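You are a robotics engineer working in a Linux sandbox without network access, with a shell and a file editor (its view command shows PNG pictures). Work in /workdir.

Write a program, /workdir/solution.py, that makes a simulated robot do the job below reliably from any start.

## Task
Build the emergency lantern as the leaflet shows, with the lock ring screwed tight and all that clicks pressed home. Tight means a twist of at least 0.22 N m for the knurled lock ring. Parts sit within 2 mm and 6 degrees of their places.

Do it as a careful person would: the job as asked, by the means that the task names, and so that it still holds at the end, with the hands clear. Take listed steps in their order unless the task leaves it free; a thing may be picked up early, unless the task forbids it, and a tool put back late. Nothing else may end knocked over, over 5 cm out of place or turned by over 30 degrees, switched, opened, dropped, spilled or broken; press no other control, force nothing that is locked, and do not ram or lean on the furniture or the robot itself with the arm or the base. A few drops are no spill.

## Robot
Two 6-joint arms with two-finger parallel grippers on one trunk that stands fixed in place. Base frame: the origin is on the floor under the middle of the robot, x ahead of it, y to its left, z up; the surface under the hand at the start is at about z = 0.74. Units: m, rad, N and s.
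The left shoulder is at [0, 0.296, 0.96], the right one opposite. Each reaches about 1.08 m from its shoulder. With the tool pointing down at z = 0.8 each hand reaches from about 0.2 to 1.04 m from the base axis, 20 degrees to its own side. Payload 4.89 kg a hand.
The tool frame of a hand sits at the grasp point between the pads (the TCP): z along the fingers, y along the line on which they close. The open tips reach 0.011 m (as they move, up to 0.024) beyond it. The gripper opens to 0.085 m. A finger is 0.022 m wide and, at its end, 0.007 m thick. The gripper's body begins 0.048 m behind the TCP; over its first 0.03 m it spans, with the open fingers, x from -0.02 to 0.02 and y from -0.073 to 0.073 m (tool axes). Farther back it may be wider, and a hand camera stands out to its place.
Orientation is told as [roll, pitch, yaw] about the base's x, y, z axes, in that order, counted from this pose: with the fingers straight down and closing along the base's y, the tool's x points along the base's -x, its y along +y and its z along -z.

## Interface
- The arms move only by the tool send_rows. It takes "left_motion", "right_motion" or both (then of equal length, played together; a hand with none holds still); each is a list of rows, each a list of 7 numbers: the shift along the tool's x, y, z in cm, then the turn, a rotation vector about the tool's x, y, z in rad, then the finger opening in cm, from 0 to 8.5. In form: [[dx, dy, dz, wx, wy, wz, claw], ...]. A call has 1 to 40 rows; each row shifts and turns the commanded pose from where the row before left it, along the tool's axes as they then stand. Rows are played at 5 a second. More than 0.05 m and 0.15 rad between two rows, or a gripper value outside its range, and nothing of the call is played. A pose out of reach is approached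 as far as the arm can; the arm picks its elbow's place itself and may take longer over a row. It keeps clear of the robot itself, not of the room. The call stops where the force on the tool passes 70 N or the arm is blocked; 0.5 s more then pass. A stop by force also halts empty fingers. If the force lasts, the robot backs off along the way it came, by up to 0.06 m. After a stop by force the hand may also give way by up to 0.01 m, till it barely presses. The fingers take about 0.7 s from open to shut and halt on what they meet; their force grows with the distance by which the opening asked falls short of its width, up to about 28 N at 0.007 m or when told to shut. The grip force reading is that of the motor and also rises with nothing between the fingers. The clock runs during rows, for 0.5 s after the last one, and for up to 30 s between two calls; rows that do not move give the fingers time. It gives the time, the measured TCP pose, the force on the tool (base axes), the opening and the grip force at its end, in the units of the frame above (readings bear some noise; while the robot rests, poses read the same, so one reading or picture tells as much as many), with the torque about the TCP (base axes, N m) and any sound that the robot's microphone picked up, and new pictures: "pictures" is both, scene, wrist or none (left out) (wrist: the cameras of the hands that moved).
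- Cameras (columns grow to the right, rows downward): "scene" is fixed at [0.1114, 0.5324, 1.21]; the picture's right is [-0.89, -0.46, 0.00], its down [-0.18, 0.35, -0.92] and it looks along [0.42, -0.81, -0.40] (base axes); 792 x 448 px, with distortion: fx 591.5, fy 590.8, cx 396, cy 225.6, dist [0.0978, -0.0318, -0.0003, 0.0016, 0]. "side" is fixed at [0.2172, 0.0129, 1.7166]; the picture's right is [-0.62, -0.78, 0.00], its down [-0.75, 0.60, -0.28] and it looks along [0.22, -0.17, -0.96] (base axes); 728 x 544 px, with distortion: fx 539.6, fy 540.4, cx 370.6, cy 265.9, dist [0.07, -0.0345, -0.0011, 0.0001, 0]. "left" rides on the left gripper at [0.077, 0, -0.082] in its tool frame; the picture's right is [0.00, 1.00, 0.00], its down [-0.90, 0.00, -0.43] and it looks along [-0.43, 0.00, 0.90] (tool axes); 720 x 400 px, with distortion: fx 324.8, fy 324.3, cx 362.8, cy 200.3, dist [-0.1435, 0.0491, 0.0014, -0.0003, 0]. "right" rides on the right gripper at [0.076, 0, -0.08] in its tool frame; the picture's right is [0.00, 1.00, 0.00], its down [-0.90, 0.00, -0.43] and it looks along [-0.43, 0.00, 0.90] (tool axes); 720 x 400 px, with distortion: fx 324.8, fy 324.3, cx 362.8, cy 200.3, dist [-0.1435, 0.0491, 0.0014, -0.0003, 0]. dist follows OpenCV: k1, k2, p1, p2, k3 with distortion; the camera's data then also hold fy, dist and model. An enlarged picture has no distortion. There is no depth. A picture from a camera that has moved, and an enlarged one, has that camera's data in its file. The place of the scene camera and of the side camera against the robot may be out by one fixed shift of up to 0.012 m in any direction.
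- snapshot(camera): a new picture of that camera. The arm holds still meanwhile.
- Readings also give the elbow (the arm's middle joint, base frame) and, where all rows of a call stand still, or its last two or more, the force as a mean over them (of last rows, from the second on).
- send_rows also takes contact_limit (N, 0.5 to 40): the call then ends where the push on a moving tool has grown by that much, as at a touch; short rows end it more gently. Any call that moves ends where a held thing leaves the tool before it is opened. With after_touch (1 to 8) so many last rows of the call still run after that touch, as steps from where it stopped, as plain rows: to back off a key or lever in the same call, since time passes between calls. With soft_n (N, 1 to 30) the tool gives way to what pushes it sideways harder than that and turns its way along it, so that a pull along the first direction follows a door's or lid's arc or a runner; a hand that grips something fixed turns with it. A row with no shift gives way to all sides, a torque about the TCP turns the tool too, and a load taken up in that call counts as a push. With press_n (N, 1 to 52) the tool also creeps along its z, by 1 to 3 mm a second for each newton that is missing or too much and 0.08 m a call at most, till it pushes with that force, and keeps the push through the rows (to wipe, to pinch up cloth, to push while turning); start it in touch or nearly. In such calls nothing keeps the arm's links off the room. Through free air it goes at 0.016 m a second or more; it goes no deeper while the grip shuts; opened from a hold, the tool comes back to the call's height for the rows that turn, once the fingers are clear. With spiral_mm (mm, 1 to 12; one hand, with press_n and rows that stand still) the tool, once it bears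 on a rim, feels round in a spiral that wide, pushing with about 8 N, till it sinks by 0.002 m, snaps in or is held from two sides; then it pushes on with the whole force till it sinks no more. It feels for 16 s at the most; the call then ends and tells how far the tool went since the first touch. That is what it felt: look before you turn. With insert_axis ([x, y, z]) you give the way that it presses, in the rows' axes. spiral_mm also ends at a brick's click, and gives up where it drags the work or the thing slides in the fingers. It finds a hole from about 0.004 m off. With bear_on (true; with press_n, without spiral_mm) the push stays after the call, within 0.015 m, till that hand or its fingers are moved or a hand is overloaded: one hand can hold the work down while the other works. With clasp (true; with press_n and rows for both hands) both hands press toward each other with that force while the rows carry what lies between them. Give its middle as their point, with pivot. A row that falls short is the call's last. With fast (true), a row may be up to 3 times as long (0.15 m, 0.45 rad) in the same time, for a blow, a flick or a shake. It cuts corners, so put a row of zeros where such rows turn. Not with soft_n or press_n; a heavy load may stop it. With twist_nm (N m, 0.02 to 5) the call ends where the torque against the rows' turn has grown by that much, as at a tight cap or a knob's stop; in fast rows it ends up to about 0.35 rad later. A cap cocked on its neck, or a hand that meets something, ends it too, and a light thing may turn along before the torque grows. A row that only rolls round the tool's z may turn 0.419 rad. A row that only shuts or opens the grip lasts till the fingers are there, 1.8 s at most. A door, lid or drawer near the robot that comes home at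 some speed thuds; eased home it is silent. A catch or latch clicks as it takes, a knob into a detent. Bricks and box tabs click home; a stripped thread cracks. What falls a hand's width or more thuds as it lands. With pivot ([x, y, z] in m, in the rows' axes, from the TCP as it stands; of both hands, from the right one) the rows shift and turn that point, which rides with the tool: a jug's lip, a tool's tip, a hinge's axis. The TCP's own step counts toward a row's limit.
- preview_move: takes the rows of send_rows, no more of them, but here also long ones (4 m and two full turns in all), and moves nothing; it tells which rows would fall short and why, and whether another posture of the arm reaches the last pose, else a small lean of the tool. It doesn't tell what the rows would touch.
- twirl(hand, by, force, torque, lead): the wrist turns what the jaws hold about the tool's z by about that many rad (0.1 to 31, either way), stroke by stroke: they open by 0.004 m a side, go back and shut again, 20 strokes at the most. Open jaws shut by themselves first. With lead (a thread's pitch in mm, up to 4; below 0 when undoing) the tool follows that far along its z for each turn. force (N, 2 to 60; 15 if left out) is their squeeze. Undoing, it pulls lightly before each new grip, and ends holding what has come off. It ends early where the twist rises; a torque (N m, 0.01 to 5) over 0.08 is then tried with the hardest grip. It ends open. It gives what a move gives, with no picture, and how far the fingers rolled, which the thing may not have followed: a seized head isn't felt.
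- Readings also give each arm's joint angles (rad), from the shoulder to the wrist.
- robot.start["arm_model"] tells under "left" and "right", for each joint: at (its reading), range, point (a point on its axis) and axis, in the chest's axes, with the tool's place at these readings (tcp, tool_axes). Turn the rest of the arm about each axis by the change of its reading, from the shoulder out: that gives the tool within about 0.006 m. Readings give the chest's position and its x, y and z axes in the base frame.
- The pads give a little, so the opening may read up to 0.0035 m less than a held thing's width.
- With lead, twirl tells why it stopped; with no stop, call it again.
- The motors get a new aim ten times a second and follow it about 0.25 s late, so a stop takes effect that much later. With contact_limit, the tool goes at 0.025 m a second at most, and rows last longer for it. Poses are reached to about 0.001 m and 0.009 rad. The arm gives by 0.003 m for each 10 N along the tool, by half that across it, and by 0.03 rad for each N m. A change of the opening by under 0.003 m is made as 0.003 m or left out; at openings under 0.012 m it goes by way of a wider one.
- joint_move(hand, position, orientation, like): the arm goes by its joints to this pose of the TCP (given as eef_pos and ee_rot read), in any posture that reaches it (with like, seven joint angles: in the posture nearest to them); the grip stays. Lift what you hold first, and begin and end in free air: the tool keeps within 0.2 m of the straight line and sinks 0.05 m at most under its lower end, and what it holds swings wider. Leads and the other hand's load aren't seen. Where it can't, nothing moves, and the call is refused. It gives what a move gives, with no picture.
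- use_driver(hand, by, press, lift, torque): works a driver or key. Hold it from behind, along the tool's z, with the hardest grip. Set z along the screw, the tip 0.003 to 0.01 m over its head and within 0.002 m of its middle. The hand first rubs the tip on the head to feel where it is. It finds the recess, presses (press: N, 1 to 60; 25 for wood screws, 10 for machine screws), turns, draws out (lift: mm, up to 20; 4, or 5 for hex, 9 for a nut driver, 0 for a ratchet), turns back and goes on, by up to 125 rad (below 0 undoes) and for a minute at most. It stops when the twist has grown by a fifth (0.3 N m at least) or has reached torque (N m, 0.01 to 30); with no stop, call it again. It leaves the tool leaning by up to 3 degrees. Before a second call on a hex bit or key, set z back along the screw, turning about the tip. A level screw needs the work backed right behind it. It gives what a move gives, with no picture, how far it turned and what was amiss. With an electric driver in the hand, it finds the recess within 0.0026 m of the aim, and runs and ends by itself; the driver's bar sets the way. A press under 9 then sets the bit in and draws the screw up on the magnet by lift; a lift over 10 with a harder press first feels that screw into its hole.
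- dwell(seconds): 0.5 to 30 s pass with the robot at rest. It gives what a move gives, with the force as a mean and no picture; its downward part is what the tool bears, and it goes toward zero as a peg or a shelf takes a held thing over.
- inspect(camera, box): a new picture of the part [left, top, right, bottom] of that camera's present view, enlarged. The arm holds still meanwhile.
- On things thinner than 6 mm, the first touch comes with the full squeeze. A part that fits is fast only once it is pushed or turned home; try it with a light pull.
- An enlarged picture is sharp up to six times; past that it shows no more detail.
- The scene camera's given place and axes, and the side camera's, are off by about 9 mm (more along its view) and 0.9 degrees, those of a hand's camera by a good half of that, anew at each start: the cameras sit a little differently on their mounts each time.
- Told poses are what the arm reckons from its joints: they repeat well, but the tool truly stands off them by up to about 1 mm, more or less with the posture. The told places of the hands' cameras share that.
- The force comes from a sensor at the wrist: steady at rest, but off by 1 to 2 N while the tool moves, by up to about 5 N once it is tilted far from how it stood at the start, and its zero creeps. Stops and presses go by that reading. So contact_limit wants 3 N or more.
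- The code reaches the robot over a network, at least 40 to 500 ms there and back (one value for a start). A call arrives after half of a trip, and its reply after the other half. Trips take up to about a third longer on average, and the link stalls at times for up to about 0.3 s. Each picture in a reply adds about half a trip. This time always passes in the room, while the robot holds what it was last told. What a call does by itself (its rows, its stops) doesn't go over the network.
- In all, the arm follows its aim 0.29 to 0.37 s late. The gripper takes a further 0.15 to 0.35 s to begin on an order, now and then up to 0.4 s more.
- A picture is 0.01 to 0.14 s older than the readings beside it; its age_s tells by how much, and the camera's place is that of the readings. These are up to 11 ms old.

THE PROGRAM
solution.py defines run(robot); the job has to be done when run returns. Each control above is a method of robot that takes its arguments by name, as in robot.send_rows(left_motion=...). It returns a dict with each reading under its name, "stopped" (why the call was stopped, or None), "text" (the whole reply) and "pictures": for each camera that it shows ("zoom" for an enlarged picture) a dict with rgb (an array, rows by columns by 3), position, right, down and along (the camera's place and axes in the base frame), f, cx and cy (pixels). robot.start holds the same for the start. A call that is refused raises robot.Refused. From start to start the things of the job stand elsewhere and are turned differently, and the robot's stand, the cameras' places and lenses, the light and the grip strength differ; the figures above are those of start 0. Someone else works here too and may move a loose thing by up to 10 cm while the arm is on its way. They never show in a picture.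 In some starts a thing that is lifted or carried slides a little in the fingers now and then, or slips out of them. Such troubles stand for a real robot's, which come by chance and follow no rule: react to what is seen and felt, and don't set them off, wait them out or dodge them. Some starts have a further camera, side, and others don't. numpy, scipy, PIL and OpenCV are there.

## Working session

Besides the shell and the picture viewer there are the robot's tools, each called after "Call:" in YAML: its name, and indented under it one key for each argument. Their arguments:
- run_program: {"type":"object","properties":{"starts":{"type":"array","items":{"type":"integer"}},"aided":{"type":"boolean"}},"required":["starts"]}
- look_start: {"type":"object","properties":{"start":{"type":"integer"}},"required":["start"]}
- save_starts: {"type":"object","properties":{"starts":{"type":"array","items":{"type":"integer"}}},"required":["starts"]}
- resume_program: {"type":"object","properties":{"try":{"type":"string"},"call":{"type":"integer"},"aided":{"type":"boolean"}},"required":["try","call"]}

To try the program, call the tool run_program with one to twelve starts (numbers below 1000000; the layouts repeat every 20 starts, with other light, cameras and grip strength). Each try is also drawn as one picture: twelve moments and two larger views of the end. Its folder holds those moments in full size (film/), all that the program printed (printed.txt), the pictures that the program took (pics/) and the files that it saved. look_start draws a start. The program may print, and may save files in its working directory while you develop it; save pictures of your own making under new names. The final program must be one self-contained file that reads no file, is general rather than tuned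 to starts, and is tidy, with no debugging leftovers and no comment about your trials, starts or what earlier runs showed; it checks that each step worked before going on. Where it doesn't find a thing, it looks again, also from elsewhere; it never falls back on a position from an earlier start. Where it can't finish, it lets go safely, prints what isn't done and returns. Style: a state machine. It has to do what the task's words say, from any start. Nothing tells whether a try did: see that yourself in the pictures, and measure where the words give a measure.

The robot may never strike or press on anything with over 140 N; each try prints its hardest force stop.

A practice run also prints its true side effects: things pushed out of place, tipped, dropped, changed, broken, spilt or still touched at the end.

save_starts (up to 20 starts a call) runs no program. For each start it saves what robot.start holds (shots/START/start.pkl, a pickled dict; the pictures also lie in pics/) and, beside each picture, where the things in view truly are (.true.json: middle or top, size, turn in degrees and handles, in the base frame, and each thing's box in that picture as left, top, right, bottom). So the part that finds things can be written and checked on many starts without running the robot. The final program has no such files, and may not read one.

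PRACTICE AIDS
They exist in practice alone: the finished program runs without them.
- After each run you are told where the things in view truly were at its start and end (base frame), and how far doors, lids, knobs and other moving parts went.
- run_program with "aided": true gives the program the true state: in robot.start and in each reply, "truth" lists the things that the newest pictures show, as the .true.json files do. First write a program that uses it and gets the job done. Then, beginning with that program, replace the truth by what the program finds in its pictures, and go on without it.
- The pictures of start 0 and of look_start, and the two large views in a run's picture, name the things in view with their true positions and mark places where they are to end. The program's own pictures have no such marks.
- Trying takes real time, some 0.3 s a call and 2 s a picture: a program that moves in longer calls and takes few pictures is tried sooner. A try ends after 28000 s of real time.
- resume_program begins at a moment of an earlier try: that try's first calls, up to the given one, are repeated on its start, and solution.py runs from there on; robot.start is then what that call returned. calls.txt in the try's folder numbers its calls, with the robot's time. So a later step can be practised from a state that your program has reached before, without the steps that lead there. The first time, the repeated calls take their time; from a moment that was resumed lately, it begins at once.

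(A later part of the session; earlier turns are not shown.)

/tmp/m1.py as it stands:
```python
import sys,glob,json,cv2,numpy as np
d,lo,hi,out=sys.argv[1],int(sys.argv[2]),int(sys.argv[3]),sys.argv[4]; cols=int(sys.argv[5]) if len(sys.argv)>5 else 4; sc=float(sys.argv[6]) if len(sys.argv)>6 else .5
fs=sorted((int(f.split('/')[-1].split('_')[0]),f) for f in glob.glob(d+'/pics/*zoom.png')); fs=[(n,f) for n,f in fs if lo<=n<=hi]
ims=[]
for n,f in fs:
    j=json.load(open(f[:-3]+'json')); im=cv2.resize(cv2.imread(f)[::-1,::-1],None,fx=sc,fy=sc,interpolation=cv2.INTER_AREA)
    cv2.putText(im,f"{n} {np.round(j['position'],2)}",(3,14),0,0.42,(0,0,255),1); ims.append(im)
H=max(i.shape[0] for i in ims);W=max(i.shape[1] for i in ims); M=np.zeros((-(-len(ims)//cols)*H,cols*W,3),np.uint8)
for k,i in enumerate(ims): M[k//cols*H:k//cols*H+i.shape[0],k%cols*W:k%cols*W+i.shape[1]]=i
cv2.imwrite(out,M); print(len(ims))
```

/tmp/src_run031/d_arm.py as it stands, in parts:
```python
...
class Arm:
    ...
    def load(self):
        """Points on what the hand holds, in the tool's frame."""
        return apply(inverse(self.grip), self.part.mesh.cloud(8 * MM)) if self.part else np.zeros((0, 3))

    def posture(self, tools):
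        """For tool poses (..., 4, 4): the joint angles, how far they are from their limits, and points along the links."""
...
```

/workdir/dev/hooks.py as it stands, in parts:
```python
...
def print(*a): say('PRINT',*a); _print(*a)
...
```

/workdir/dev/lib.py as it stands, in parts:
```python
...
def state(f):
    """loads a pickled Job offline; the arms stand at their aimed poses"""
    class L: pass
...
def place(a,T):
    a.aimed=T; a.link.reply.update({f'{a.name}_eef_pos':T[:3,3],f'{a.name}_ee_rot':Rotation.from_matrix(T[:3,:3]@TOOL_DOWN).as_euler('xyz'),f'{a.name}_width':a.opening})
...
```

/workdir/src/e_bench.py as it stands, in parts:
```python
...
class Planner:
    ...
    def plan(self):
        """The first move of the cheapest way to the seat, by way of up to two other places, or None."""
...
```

```bash
cd /workdir && awk '/== locate fuse/{f=1} f' runs/032_start323/log.txt | grep -v 'outline\|shown\|== recover\|held \|imprint' | cut -c1-150 | sed -n 1,90p
```

```text
[637] == locate fuse clock 1404 real 1664 cpu 178 rss 344
[643] locate fuse 0.88  terr [-1 0 1] tilt 90/90 yaw 32/-153.0
[643] == pick fuse clock 1424 real 1682 cpu 182 rss 344
[643] plan right regrip cost 7.2 w 29 gap 7/7 tilt 0/0 grip [21.5  0.  10.7]
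[645] refit fuse 0.85 moved [-0.2 -0.1 0 0 0 -0.1] terr [-1 0 1] tilt 90/90 yaw 32/-153.0
[647] reach off [-0.1 -0.4 0.5] [0.1 -0.1 0.1] F [0 1 0] w 43.3 
[648] closed off [-0.1 -0.4 0.6] [0.1 -0.1 0.1] F [0 1 1] w 29.2 
[649] taken fuse 0.00  terr [-1 1 1] tilt 90/90 yaw 24/115.0
[652] grip fuse 0.91 moved [-0.4 -0.1 -0.1 0 0.1 0] terr [-1 0 0] tilt 90/90 yaw 21/113.0
[652] == set_down fuse clock 1444 real 1701 cpu 184 rss 344
[653]    >> heard: thud
[653] PRINT set_down: the fuse is not where it was
[655] == find fuse clock 1451 real 1709 cpu 185 rss 344
[664] find fuse 0.72  terr [0 0 0] tilt 90/90 yaw 91/-142.0
[670] locate fuse 0.82  terr [0 0 1] tilt 90/90 yaw 72/-142.0
[670] == locate fuse clock 1480 real 1743 cpu 190 rss 344
[676] locate fuse 0.84  terr [0 0 1] tilt 90/90 yaw 93/-142.0
[676] == pick fuse clock 1504 real 1766 cpu 195 rss 346
[676] plan right shift cost 1.4 w 34 gap 4/7 tilt 7/7 grip [-22.    2.9   4.2]
[678] refit fuse 0.92 moved [0.4 0.1 0 0 0 0.1] terr [0 1 1] tilt 90/90 yaw 93/-142.0
[680] reach off [0.1 -0.5 0.6] [-0.2 0 -0.2] F [0 0 0] w 42.2 
[681] closed off [0.1 -0.5 0.8] [-0.2 0 -0.2] F [0 0 0] w 34.0 
[682] taken fuse 0.00  terr [-1 0 1] tilt 90/90 yaw 154/178.0
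[685] == set_down fuse clock 1525 real 1787 cpu 200 rss 346
[689] down off [0.2 0.2 0.7] [0.2 -0.1 -0.2] F [0 0 1] w 34.0 TOUCH
[691] == find fuse clock 1541 real 1800 cpu 201 rss 346
[700] find fuse 0.75  terr [0 0 0] tilt 92/90 yaw 84/86.0
[706] locate fuse 0.83  terr [0 1 1] tilt 90/90 yaw 68/86.0
[706] == locate fuse clock 1568 real 1823 cpu 205 rss 346
[713] locate fuse 0.83  terr [0 0 1] tilt 90/90 yaw 91/86.0
[713] == pick fuse clock 1590 real 1839 cpu 208 rss 346
[713] plan left fit cost 5.6 w 29 gap 2/2 tilt 30/60 grip [-22.1   0.   27.3]
[715] refit fuse 0.11 moved [0 0.1 0 0 0 0.2] terr [0 0 1] tilt 90/90 yaw 91/86.0
[717] reach off [-0.4 0 0.1] [-0.2 0 0.2] F [0 1 0] w 34.4 
[718] closed off [-0.4 -0.1 0.4] [0.3 -0.1 0.1] F [0 1 1] w 29.2 
[719] taken fuse 0.00  terr [0 0 1] tilt 89/90 yaw 77/166.0
[722] grip fuse 0.30 moved [-0.2 0 -0.1 0 -0.1 0] terr [0 0 0] tilt 89/90 yaw 79/158.0
[722] == insert fuse clock 1610 real 1854 cpu 210 rss 346
[723]    >> left hand out of reach, approached as far as the arm can: row 23 (row 23: the arm would meet the other arm; short by 0.014 m and 0.105 rad
[724] refit deck 0.33 moved [-0.7 -0.7 0 0 0 -0.4] terr [-2 -1 3] tilt 0/0 yaw 1/1.0
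[726]    >> left hand out of reach, approached as far as the arm can: row 1 (row 1: the arm would meet the other arm; short by 0.008 m and 0.035 rad)
[727]    >> left hand out of reach, approached as far as the arm can: row 1 (row 1: the arm would meet the other arm; short by 0.007 m and 0.035 rad)
[728]    >> left hand out of reach, approached as far as the arm can: row 1 (row 1: the arm would meet the other arm; short by 0.007 m and 0.035 rad)
[729]    >> left hand out of reach, approached as far as the arm can: row 1 (row 1: the arm would meet the other arm; short by 0.007 m and 0.035 rad)
[730] aim off [-20.4 -0.1 85.3] [-12.7 8.2 5.0] F [-2 0 0] w 29.2 
[732] push off [0 0 79.3] [0 0 0] F [-2 0 1] w 29.2  5
[734] push off [0 0 79.3] [0 0 0] F [-2 0 0] w 29.2  10
[735]    >> left hand out of reach, approached as far as the arm can: row 1 (row 1: the arm would meet the robot's body; short by 0.0 m and 0.0 rad)
[735] soft off [-20.4 -0.1 85.3] [-12.7 8.2 5.0] F [-2 0 0] w 29.2  11
[737] push off [0 0 79.3] [0 0 0] F [-2 0 0] w 29.2  4
[738]    >> left hand out of reach, approached as far as the arm can: row 1, 2 (row 1: the arm would meet the robot's body; short by 0.0 m and 0.0 rad
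[738] spiral off [-20.4 -0.1 85.3] [-12.7 8.2 5.0] F [-2 0 1] w 29.2  11
[740] push off [0 0 79.3] [0 0 0] F [-2 0 0] w 29.2  4
[740] PRINT insert: the fuse does not go into its seat
[740] == insert fuse clock 1692 real 1921 cpu 213 rss 346
[741]    >> left hand out of reach, approached as far as the arm can: row 1 (row 1: the arm would meet the other arm; short by 0.007 m and 0.052 rad)
[742] refit deck 0.32 moved [-0.1 0 0.2 0 0 0] terr [-2 0 3] tilt 0/0 yaw 1/1.0
[744]    >> left hand out of reach, approached as far as the arm can: row 1 (row 1: the arm would meet the other arm; short by 0.009 m and 0.052 rad)
[745]    >> left hand out of reach, approached as far as the arm can: row 1 (row 1: the arm would meet the other arm; short by 0.007 m and 0.035 rad)
[746]    >> left hand out of reach, approached as far as the arm can: row 1 (row 1: the arm would meet the other arm; short by 0.007 m and 0.035 rad)
[747]    >> left hand out of reach, approached as far as the arm can: row 1 (row 1: the arm would meet the other arm; short by 0.007 m and 0.035 rad)
[748] aim off [-20.3 -0.1 85.2] [-12.7 8.2 5.0] F [-2 0 1] w 29.2 
[750] push off [0 0 79.2] [0 0 0] F [-2 0 1] w 29.2  5
[752] push off [0 0 79.2] [0 0 0] F [-2 0 1] w 29.2  10
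[753]    >> left hand out of reach, approached as far as the arm can: row 1 (row 1: the arm would meet the robot's body; short by 0.0 m and 0.0 rad)
[753] soft off [-20.3 -0.1 85.2] [-12.7 8.2 5.0] F [-2 0 0] w 29.2  11
[755] push off [0 0 79.2] [0 0 0] F [-2 0 1] w 29.2  4
[756]    >> left hand out of reach, approached as far as the arm can: row 1, 2 (row 1: the arm would meet the robot's body; short by 0.0 m and 0.0 rad
[756] spiral off [-20.3 -0.1 85.2] [-12.7 8.2 5.0] F [-2 0 0] w 29.2  11
[758] push off [0 0 79.2] [0 0 0] F [-2 0 0] w 29.2  4
[758] PRINT insert: the fuse does not go into its seat
[758] == set_down fuse clock 1767 real 1987 cpu 216 rss 346
[764] down off [-0.5 -0.1 0.2] [0.2 -0.2 0.3] F [0 2 1] w 29.2 TOUCH
[766] == find fuse clock 1786 real 2002 cpu 218 rss 346
[776] find fuse 0.72  terr [-1 0 0] tilt 93/90 yaw 81/86.0
[782] locate fuse 0.82  terr [-1 0 1] tilt 90/90 yaw -95/86.0
[782] == locate fuse clock 1816 real 2028 cpu 223 rss 346
[789] locate fuse 0.82  terr [0 0 1] tilt 90/90 yaw 64/86.0
[789] == pick fuse clock 1838 real 2042 cpu 225 rss 346
[789] plan left fit cost 5.6 w 29 gap 2/2 tilt 30/60 grip [22.1 -0.  27.3]
[791] refit fuse 0.10 moved [0.2 0.4 0 0 0 0.2] terr [0 0 1] tilt 90/90 yaw 64/86.0
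[793] reach off [0.3 0.1 0] [0.1 0 -0.2] F [0 1 -1] w 34.0 
[794] closed off [0.2 0.1 0] [0.1 0 0.3] F [-1 1 0] w 29.2 
[795] taken fuse 0.00  terr [0 0 1] tilt 90/90 yaw 62/38.0
[798] grip fuse 0.30 moved [-0.4 0.1 -0.1 0 -0.2 0] terr [0 0 0] tilt 90/90 yaw 20/40.0
[798] == insert fuse clock 1856 real 2057 cpu 227 rss 346
[799]    >> left hand out of reach, approached as far as the arm can: row 22 (row 22: the arm would meet the other arm; short by 0.003 m and 0.035 rad
[800] refit deck 0.32 moved [0 0 0.1 0 0 0] terr [-2 0 3] tilt 0/0 yaw 1/1.0
[802]    >> left hand out of reach, approached as far as the arm can: row 1 (row 1: the arm would meet the other arm; short by 0.009 m and 0.052 rad)
[803]    >> left hand out of reach, approached as far as the arm can: row 1 (row 1: the arm would meet the other arm; short by 0.006 m and 0.017 rad)
```

```bash
cd /workdir && awk '/== locate diode/{f=1} f' runs/032_start333/log.txt | cut -c1-170 | sed -n 1,34p
```

```text
[310] == locate diode clock 744 real 861 cpu 84 rss 278
[317] locate diode 0.84  terr [0 0 0] tilt 0/0 yaw -174/79.0
[317] == pick diode clock 770 real 883 cpu 87 rss 278
[317] plan right fit cost 1.6 w 34 gap 7/7 tilt 0/0 grip [-0.   0.  34.7]
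[319] refit diode 0.69 moved [0.1 -0.1 0 0 0 0] terr [0 0 0] tilt 0/0 yaw -174/79.0
[319] outline 0.72
[321] reach off [-0.2 0.2 0.1] [0 -0.1 0.2] F [0 0 1] w 48.3 
[322] closed off [-0.2 0.2 0.3] [0 -0.1 0] F [0 -1 1] w 33.4 
[323] taken diode 0.00  terr [0 0 1] tilt 0/0 yaw -174/79.0
[326] imprint 0.82 0.82 0.0px [0. 0. 0.] 0.0
[326] grip diode 1.03 moved [-0.2 0 0 0 0 0] terr [0 0 1] tilt 0/0 yaw -174/79.0
[326] held diode 0.00  terr [0 0 1] tilt 0/0 yaw -174/79.0
[326] == insert diode clock 788 real 900 cpu 89 rss 278
[326] shown [ 48 120  39 102  35 102  51  89  61  74  72  53 137]
[327]    >> stopped in row 8 (right hand): the held thing left the tool; the commanded pose is now the measured one
[327] PRINT insert: the diode is not where it was
[327] == recover diode clock 792 real 903 cpu 89 rss 278
[328]    >> heard: thud
[329] == find diode clock 796 real 905 cpu 89 rss 278
[338] find diode 0.16  terr [-42 -1543 813] tilt 99/90 yaw -95/46.0
[344] locate diode 0.07  terr [-40 -1543 746] tilt 90/90 yaw 97/46.0
[350] locate diode 0.12  terr [-54 -1549 741] tilt 180/90 yaw -33/46.0
[359] find diode 0.37  terr [223 -1631 742] tilt 12/90 yaw 176/46.0
[365] locate diode 0.26  terr [233 -1627 746] tilt 103/90 yaw -80/46.0
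[371] locate diode 0.21  terr [231 -1436 741] tilt 180/90 yaw -5/46.0
[381] find diode 0.24  terr [-80 -1550 818] tilt 93/90 yaw -179/46.0
[388] locate diode 0.07  terr [-88 -1547 815] tilt 96/90 yaw 39/46.0
[394] locate diode 0.15  terr [-214 -1552 740] tilt 90/90 yaw 77/46.0
[403] find diode 0.39  terr [-13 -1577 815] tilt 98/90 yaw 160/46.0
[409] locate diode 0.11  terr [-13 -1571 747] tilt 90/90 yaw 164/46.0
[416] locate diode 0.15  terr [1 -1864 733] tilt 147/90 yaw -177/46.0
[426] find diode 0.52  terr [227 -1472 743] tilt 92/90 yaw -113/46.0
[433] locate diode 0.22  terr [227 -1468 745] tilt 98/90 yaw 89/46.0
[439] locate diode 0.25  terr [234 -1466 745] tilt 114/90 yaw 122/46.0
```

```bash
cd /workdir && grep -H 'out of reach' runs/0{23,26,28,29,32}_start*/log.txt | sed 's/.*runs.//; s/.log.txt:\[[0-9]*\] *>>//; s/approached as far as the arm can: row[ 0-9,]*(row [0-9]*://; s/; short.*//' | sort | uniq -c | cut -c1-150; grep -B6 -A8 'PRINT fasten' runs/032_start330/log.txt | cut -c1-150; grep -n "def state" -A14 dev/lib.py | cut -c1-200; ls runs/032_start323/s0*pkl | tail -22 | tr '\n' ' ' | sed 's/runs.032_start323.//g'; ls runs/032_start335/s04*pkl | head -8 | tr '\n' ' '
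```

```text
      1 023_start0 left hand out of reach,  the arm would meet the other arm
     25 032_start323 left hand out of reach,  the arm would meet the other arm
     10 032_start323 left hand out of reach,  the arm would meet the robot's body
      1 032_start333 right hand out of reach,  the arm would meet the robot's body
[188] push off [0 0 0.5] [-0.1 0.2 0] F [1 0 1] w 58.1 TOUCH 5
[190] == fasten shell clock 461 real 600 cpu 66 rss 282
[193] push off [0 0 1.7] [0 -0.1 0] F [1 -1 1] w 48.0 TOUCH 4
[194]    >> heard: snap
[194] push off [0 0 0.9] [0.1 -0.2 0.1] F [0 0 1] w 49.9 TOUCH 22
[195]    >> stopped in row 1 (right hand): the held thing left the tool; the commanded pose is now the measured one
[195] PRINT fasten: stopped in row 1 (right hand): the held thing left the tool; the commanded pose is now the measured one
[195] == recover shell clock 470 real 610 cpu 66 rss 282
[196] == find_lantern shell clock 472 real 612 cpu 66 rss 282
[205] lantern shell 0.65  terr [0 -1 0] tilt 0/0 yaw -0/0.0
[205] refit shell 0.76 moved [0.2 0.1 -0.2 0 0 0] terr [0 -1 0] tilt 0/0 yaw -0/0.0
[205] outline 0.82
[205] == fasten shell clock 483 real 627 cpu 68 rss 282
[208] push off [0 0 0.6] [0 0.1 -0.1] F [1 -0 1] w 48.0 TOUCH 4
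[209] == verify shell clock 495 real 636 cpu 68 rss 282
56:def state(f):
57-    """loads a pickled Job offline; the arms stand at their aimed poses"""
58-    class L: pass
59-    link=L(); link.reply={}; link.clicks=0
60-    class U(pickle.Unpickler):
61-        def persistent_load(self,p): return PARTS[p[1]] if p[0]=='part' else link if p[0]=='link' else None
62-    def rev(o,memo):
63-        if id(o) in memo: return memo[id(o)]
64-        if type(o) is dict and '__cls' in o:
65-            n=memo[id(o)]=object.__new__(globals()[o['__cls']]); n.__dict__.update({k:rev(v,memo) for k,v in o.items() if k!='__cls'}); return n
66-        if type(o) in(list,tuple): n=memo[id(o)]=type(o)(rev(v,memo) for v in o); return n
67-        return o
68-    job=rev(U(open(f,'rb')).load()[0],{})
69-    job.bench.snags=getattr(job.bench,'snags',[]); job.bench.leaflet=getattr(job.bench,'leaflet',pose(job.bench.gap+[.18,0,0]))
70-    for a in job.shop.arms: place(a,a.aimed)
s0691_find.pkl s0706_locate.pkl s0713_pick.pkl s0722_insert.pkl s0740_insert.pkl s0740_recover.pkl s0758_recover.pkl s0758_set_down.pkl s0766_find.pkl s0782_locate.pkl s0789_pick.pkl s0798_insert.pkl s0816_insert.pkl s0816_recover.pkl s0834_recover.pkl s0834_set_down.pkl s0840_find.pkl s0856_locate.pkl s0863_pick.pkl s0873_insert.pkl s0891_finish.pkl s0891_recover.pkl runs/032_start335/s0405_pick.pkl runs/032_start335/s0414_insert.pkl runs/032_start335/s0424_fasten.pkl runs/032_start335/s0424_verify.pkl runs/032_start335/s0430_locate.pkl runs/032_start335/s0437_pick.pkl runs/032_start335/s0446_recover.pkl runs/032_start335/s0446_set_down.pkl 
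```

```bash
cd /workdir && for f in runs/0{29,32}_start*/log.txt; do awk -v f=$(echo $f | cut -d/ -f2) '/== /{st=$3" "$4} / refit /{n=$3; c=$1} / seated /{n="seat-"$3; c=$1} / outline /{if($3<0.58) print f,c,st,n,$3}' $f; done | awk '$5!=$4 || $3!="pick"' | head -50; python3 - <<'EOF'
import pickle
s=pickle.load(open('/workdir/shots/0/start.pkl','rb')); m=s['arm_model']['right']
print({k:(v if k!='range' else '') for k,v in m.items() if k in('point',)})
EOF
```

```text
029_start214 [125] verify card chassis 0.45
029_start215 [239] verify shell chassis 0.57
029_start216 [203] verify shell chassis 0.50
032_start323 [535] verify dome deck 0.55
032_start325 [331] insert diode deck 0.51
032_start335 [204] verify shell chassis 0.56
032_start336 [206] verify shell chassis 0.51
{'point': [[0.06, -0.42, 0.0], [0.1082, -0.2907, 0.0], [0.1082, -0.2907, 0.0], [-0.0244, -0.381, 0.4148], [0.3149, -0.5076, 0.2649], [0.3593, -0.3886, 0.2649], [0.453, -0.4235, 0.1648]]}
```

```bash
cd /workdir && grep -B3 -A2 'out of reach' runs/032_start333/log.txt runs/023_start0/log.txt -h | cut -c1-190; cat > /tmp/b1.py <<'EOF'
exec(open('/workdir/dev/lib.py').read())
np.set_printoptions(precision=3)
j=state('runs/032_start323/s0740_recover.pkl'); R,L=j.shop.arms; b=j.bench
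print('bases',R.base,L.base); print('right at',R.aimed[:3,3],'links\n',R.posture(R.aimed)[2],R.posture(R.aimed)[0])
print('left stuck',L.aimed[:3,3],L.aimed[:3,2],'\n',L.posture(L.aimed)[2],L.posture(L.aimed)[0])
g=j.plan.place@j.plan.grip; print('left goal',g[:3,3],g[:3,2],g[:3,0],'\n',L.posture(g)[2],L.posture(g)[0])
EOF
python3 /tmp/b1.py; python3 /tmp/m1.py runs/032_start323 0 0 /tmp/x.png 2>/dev/null; ls runs/032_start323/film
```

```text
[660] locate diode 0.25  terr [236 -1469 737] tilt 133/90 yaw -171/46.0
[669] find diode 0.16  terr [-62 -1855 740] tilt 176/90 yaw -7/46.0
[675] locate diode 0.32  terr [-49 -1840 736] tilt 131/90 yaw -37/46.0
[680]    >> right hand out of reach, approached as far as the arm can: row 11 (row 11: the arm would meet the robot's body; short by 0.005 m and 0.105 rad)
[681] locate diode 0.15  terr [-210 -1833 736] tilt 180/90 yaw -175/46.0
[691] find diode 0.17  terr [36 -1176 748] tilt 87/90 yaw -89/46.0
--
[347] outline 0.72
[347] free diode 0.68 moved [-0.9 0.2 1.2 0 0 0.8] terr [0 0 0] tilt 0/0 yaw -164/95.0
[347] == locate reflector clock 820 real 1061 cpu 65
[349]    >> left hand out of reach, approached as far as the arm can: row 20 (row 20: the arm would meet the other arm; short by 0.042 m and 0.035 rad)
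[354] locate reflector 0.69  terr [0 0 1] tilt 0/0 yaw -179/170.0
[354] == pick reflector clock 842 real 1086 cpu 67
bases [ 0.06 -0.42  0.96] [0.06 0.42 0.96]
right at [ 0.31 -0.42  1.13] links
 [[-0.177 -0.287  1.287]
 [-0.008 -0.377  1.329]
 [ 0.145 -0.492  1.372]
 [ 0.19  -0.423  1.372]
 [ 0.215 -0.36   1.372]
 [ 0.268 -0.394  1.372]
 [ 0.31  -0.42   1.384]
 [ 0.31  -0.42   1.312]] [-0.567 -0.694  2.046  1.351  1.57  -0.568]
left stuck [ 0.348 -0.232  0.941] [ 0.783 -0.037 -0.62 ] 
 [[ 0.162  0.191  1.303]
 [ 0.2    0.047  1.175]
 [ 0.266 -0.087  1.046]
 [ 0.189 -0.116  1.046]
 [ 0.123 -0.129  1.041]
 [ 0.142 -0.181  1.069]
 [ 0.149 -0.222  1.099]
 [ 0.205 -0.225  1.054]] [1.212 0.631 1.655 2.748 2.375 1.234]
left goal [ 0.369 -0.231  0.856] [ 0.866  0.021 -0.5  ] [-0.5   -0.012 -0.866] 
 [[ 0.185  0.123  1.237]
 [ 0.213  0.005  1.083]
 [ 0.269 -0.103  0.928]
 [ 0.192 -0.132  0.928]
 [ 0.125 -0.145  0.922]
 [ 0.144 -0.196  0.953]
 [ 0.149 -0.237  0.983]
 [ 0.211 -0.235  0.947]] [1.218 0.86  1.62  2.989 2.532 0.973]
00_0s.png
01_84s.png
02_131s.png
03_214s.png
04_346s.png
05_544s.png
06_754s.png
07_1041s.png
08_1287s.png
09_1600s.png
10_1878s.png
11_2203s.png
```

View /workdir/runs/032_start323/film.png

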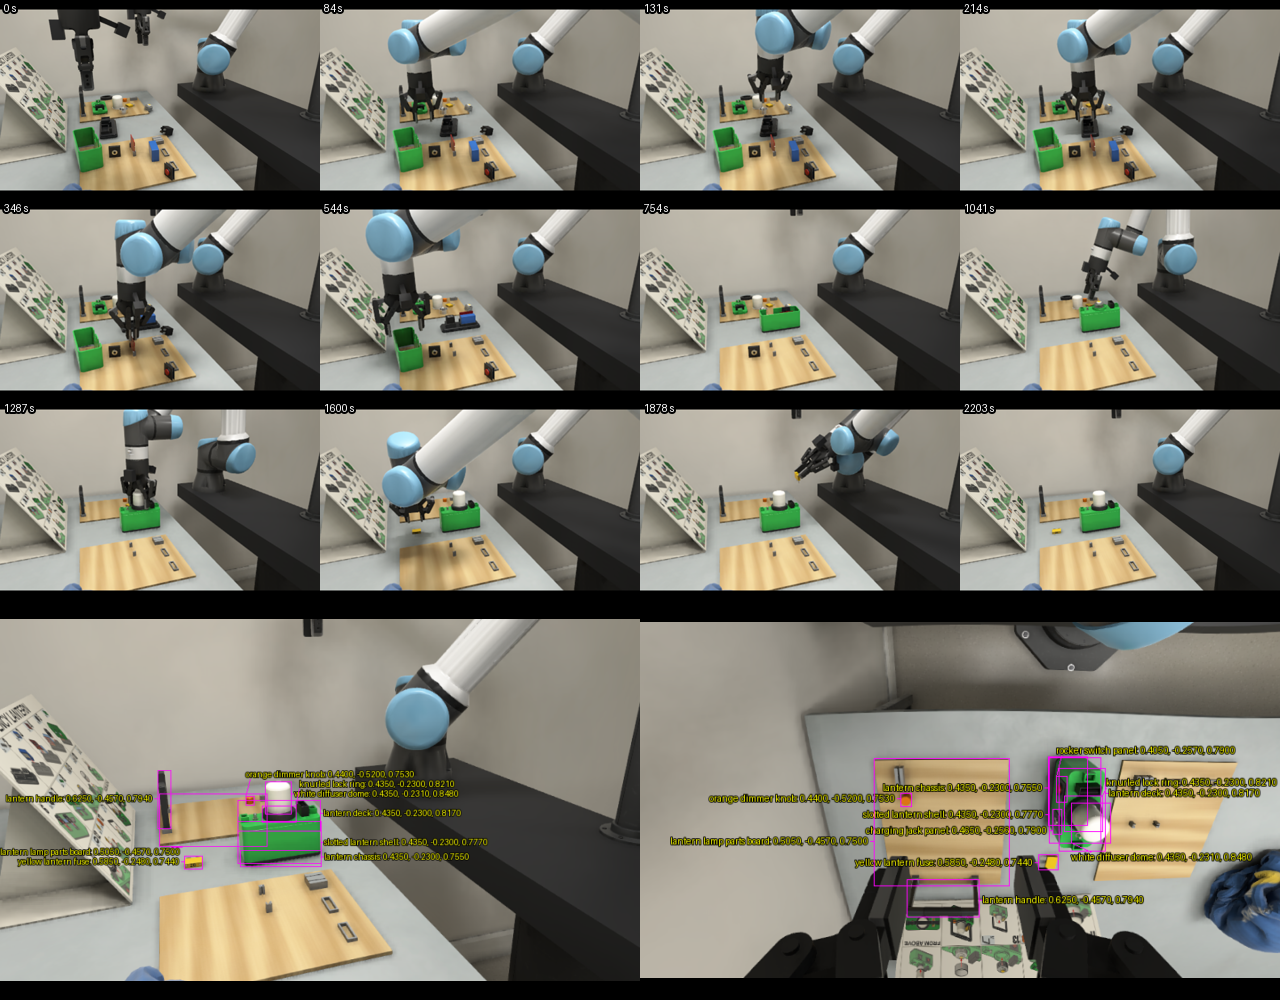

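```bash
cd /workdir; wc -l src/*.py; cat src/d_arm.py
```

```text
   235 src/a_geometry.py
   137 src/b_shapes.py
   200 src/b_table.py
   578 src/c_vision.py
   174 src/d_arm.py
   297 src/e_bench.py
   477 src/f_workshop.py
   186 src/g_machine.py
  2284 total
# ---------------------------------------------------------------- arms

class Link:
    """The connection to the robot; it keeps the newest reply."""

    def __init__(self, robot):
        self.robot, self.reply = robot, robot.start
        self.latched = False  # whether a catch has been heard to take, and none to let go since

    def call(self, control, **arguments):
        try:
            self.reply = {**self.reply, **getattr(self.robot, control)(**arguments)}
        except self.robot.Refused as refusal:
            raise Trouble(f'{control} was refused: {refusal}') from refusal
        for sound in re.findall('snap|click|pop', ' '.join(re.findall('^heard.*', self.reply['text'], re.M))):
            self.latched = sound != 'pop'
        return self.reply


class Arm:
    UPPER, FORE, OFFSET, WRIST, HAND = 0.425, 0.392, 0.134, 0.1, 0.242
    THICKNESS = np.array([75, 70, 75, 60, 60, 55, 48, 42]) * MM  # how far the arm stands out round the points along its links

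    def __init__(self, link, name):
        start = link.robot.start
        model = start['arm_model'][name]
        self.link, self.name, self.side = link, name, 1 if name == 'left' else -1
        self.base = np.add(start['chest position'], model['point'][0])
        self.rest = hand_down(self.base + [0.25, 0, 0.17])  # where the hand waits while the other one works
        self.limits = np.delete(np.array(model['range']), 2, 0)
        self.limits[2, 0], self.limits[4] = 0.15, (0.3, np.pi - 0.3)  # not with the elbow or the wrist stretched out
        self.lens = start['pictures'][name]
        self.camera = Camera()
        self.opening, self.aimed = WIDE_OPEN, self.tool
        self.part, self.grip = None, None  # what the hand holds, and the tool's pose in its frame
        self.span, self.imprint = 0, None  # the opening, and how the part looked, when it was taken

    def reading(self, key):
        return np.array(self.link.reply[f'{self.name}_{key}'])

    @property
    def tool(self):
        return pose(self.reading('eef_pos'), Rotation.from_euler('xyz', self.reading('ee_rot')).as_matrix() @ TOOL_DOWN)

    @property
    def width(self):
        return float(self.reading('width'))

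    @property
    def carried(self):
        return self.tool @ inverse(self.grip)

    @property
    def slipped(self):
        """Whether the fingers have shut further than what they held would let them."""
        return self.part is not None and self.width < min(0.5 * self.span, self.span - 0.6 * MM)

    @property
    def load(self):
        """Points on what the hand holds, in the tool's frame."""
        return apply(inverse(self.grip), self.part.mesh.cloud(8 * MM)) if self.part else np.zeros((0, 3))

    def posture(self, tools):
        """For tool poses (..., 4, 4): the joint angles, how far they are from their limits, and points along the links."""
        x, z = tools[..., :3, 0], tools[..., :3, 2]
        centre = tools[..., :3, 3] - self.HAND * z
        out = centre - self.base
        radius = np.maximum(norm(out[..., :2]), 1.01 * self.OFFSET)
        heading = np.arctan2(out[..., 1], out[..., 0]) + self.side * np.arcsin(self.OFFSET / radius)
        ahead = np.stack([np.cos(heading), np.sin(heading), 0 * heading], -1)
        left = np.cross(UP, ahead)
        wrist_axis = unit(np.cross(z, left))
        wrist = centre - self.WRIST * wrist_axis
        reach, height = ((wrist - self.base) * ahead).sum(-1), wrist[..., 2] - self.base[2]
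        elbow = np.arccos(np.clip((reach ** 2 + height ** 2 - self.UPPER ** 2 - self.FORE ** 2)
                                  / (2 * self.UPPER * self.FORE), -1, 1))
        shoulder = np.arctan2(reach, height) - np.arctan2(self.FORE * np.sin(elbow), self.UPPER + self.FORE * np.cos(elbow))
        pitch = shoulder + elbow + np.arctan2(wrist_axis[..., 2], (wrist_axis * ahead).sum(-1))
        bend = np.arccos(np.clip(-self.side * (z * left).sum(-1), -1, 1))
        roll = self.side * np.arctan2((np.cross(wrist_axis, x) * z).sum(-1), -(wrist_axis * x).sum(-1))
        angles = np.stack([-self.side * heading, shoulder, elbow, pitch, bend, roll], -1)
        spare = np.minimum(angles - self.limits[:, 0], self.limits[:, 1] - angles).min(-1)
        outward = self.side * left
        joint = self.base + self.UPPER * (np.sin(shoulder)[..., None] * ahead + np.cos(shoulder)[..., None] * UP)
        housing = wrist + self.OFFSET * outward
        links = [joint + 0.015 * outward, (joint + housing) / 2, housing + 0.015 * outward, (housing + wrist) / 2,
                 wrist - 0.012 * wrist_axis, (wrist + centre) / 2, centre - 0.012 * z, centre + 0.06 * z]
        return angles, spare, np.stack(links, -2)

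    def line(self, start, goal, step=0.045, angle=0.14):
        """Poses from start (left out) to goal, turning the way round that the last joint allows."""
        (lean_a, yaw_a), (lean_b, yaw_b) = (lean_and_yaw(T[:3, :3] @ TOOL_DOWN) for T in (start, goal))
        change = np.diff(self.posture(np.array([start, goal]))[0], axis=0)[0]
        by_joints = self.side * (change[5] - change[0])
        yaw = by_joints + wrapped(yaw_b - yaw_a - by_joints)
        shift = goal[:3, 3] - start[:3, 3]
        count = int(np.ceil(max(norm(shift) / step, (norm(lean_b - lean_a) + abs(yaw)) / angle, 1e-6)))
        shares = (np.r_[0.5:count, count] if count > 2 else np.arange(1, count + 1)) / count
        return [pose(start[:3, 3] + s * shift, turn(lean_a + s * (lean_b - lean_a)) @ turn([0, 0, yaw_a + s * yaw]) @ TOOL_DOWN)
                for s in shares]

    def send(self, rows, **options):
        """Plays rows of (shift, turn) with the present opening; returns why they were stopped, if they were."""
        for row in rows:
            self.aimed = self.aimed @ pose(row[:3], turn(row[3:]))
        rows = [[*(100 * float(v) for v in row[:3]), *map(float, row[3:]), 100 * self.opening] for row in rows]
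        for k in range(0, len(rows), 40):
            if self.link.call('send_rows', **{f'{self.name}_motion': rows[k:k + 40]}, **options)['stopped']:
                break
        # The arm lands within a step of its resolution from the aim; only a larger miss is taken in full.
        miss = twist(inverse(self.aimed) @ self.tool)
        miss *= np.repeat([1 if norm(part) > step else 0.25 for part, step in ((miss[:3], MM), (miss[3:], 0.009))], 3)
        self.aimed = self.aimed @ pose(miss[:3], turn(miss[3:]))
        if self.slipped:
            raise Missing(self.part)
        return self.link.reply['stopped']

    def follow(self, poses, **options):
        steps = [twist(inverse(a) @ b) for a, b in zip([self.aimed] + poses, poses)]
        return self.send(steps + [np.zeros(6)] * 2, **options)

    def glide(self, *goals, step=0.045):
        """Moves through free air along straight lines."""
        poses = []
        for goal in goals:
            poses += self.line(poses[-1] if poses else self.aimed, goal, step)
        stopped = self.follow(poses)
        if stopped:
            raise Blocked(stopped)

    def aim(self, goal):
        """Goes slowly to a pose close by, and makes up for a miss."""
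        for _ in range(3):
            self.glide(goal, step=0.015)
            distance, angle = apart(self.tool, goal)
            if distance < 0.75 * MM and angle < 0.008:
                break

    def feel(self, goal, limit, step=2 * MM):
        """Moves straight toward a pose until the push has grown by limit; returns whether it did."""
        return bool(self.follow(self.line(self.aimed, goal, step), contact_limit=limit))

    def set_opening(self, opening):
        self.opening = float(np.clip(opening, 0, WIDE_OPEN))
        return self.send([np.zeros(6)] * 2)

    def preview(self, tool):
        """The camera's whole view as it would be with the hand at that pose, for its geometry only."""
        lens, held = self.lens, [(self.part.mesh, tool @ inverse(self.grip))]
        return View(lens['rgb'], lens['f'], (lens['cx'], lens['cy']), tool, self.width, self.camera, held)

    def picture(self, centre=None, size=None, box=None):
        """An enlarged picture about `size` high round a point, or of a box of the plain picture."""
        lens = self.lens
        if box is None:
            point = apply(inverse(self.tool @ self.camera.mount), centre)
            depth = max(point[2], 0.05)
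            middle = cv2.projectPoints(np.array([[*point[:2], depth]]), np.zeros(3), np.zeros(3),
                                       np.array([[lens['f'], 0, lens['cx']], [0, lens['f'], lens['cy']], [0, 0, 1]]),
                                       np.array(lens['dist']))[0].ravel()
            whole = np.array(lens['rgb'].shape[1::-1])
            half = whole / 2 * np.clip(size * lens['f'] / depth / whole[1], 1 / 6, 1)
            middle = np.clip(middle, half, whole - half)
            box = [*(middle - half), *(middle + half)]
        for _ in range(3):
            before = self.tool
            shot = self.link.call('inspect', camera=self.name, box=[int(round(v)) for v in box])['pictures']['zoom']
            distance, angle = apart(before, self.tool)
            if distance < 0.25 * MM and angle < 0.0021:
                break
        held = [(self.part.mesh, self.carried)] if self.part else []
        return View(shot['rgb'], shot['f'], (shot['cx'], shot['cy']), self.tool, self.width, self.camera, held)
```

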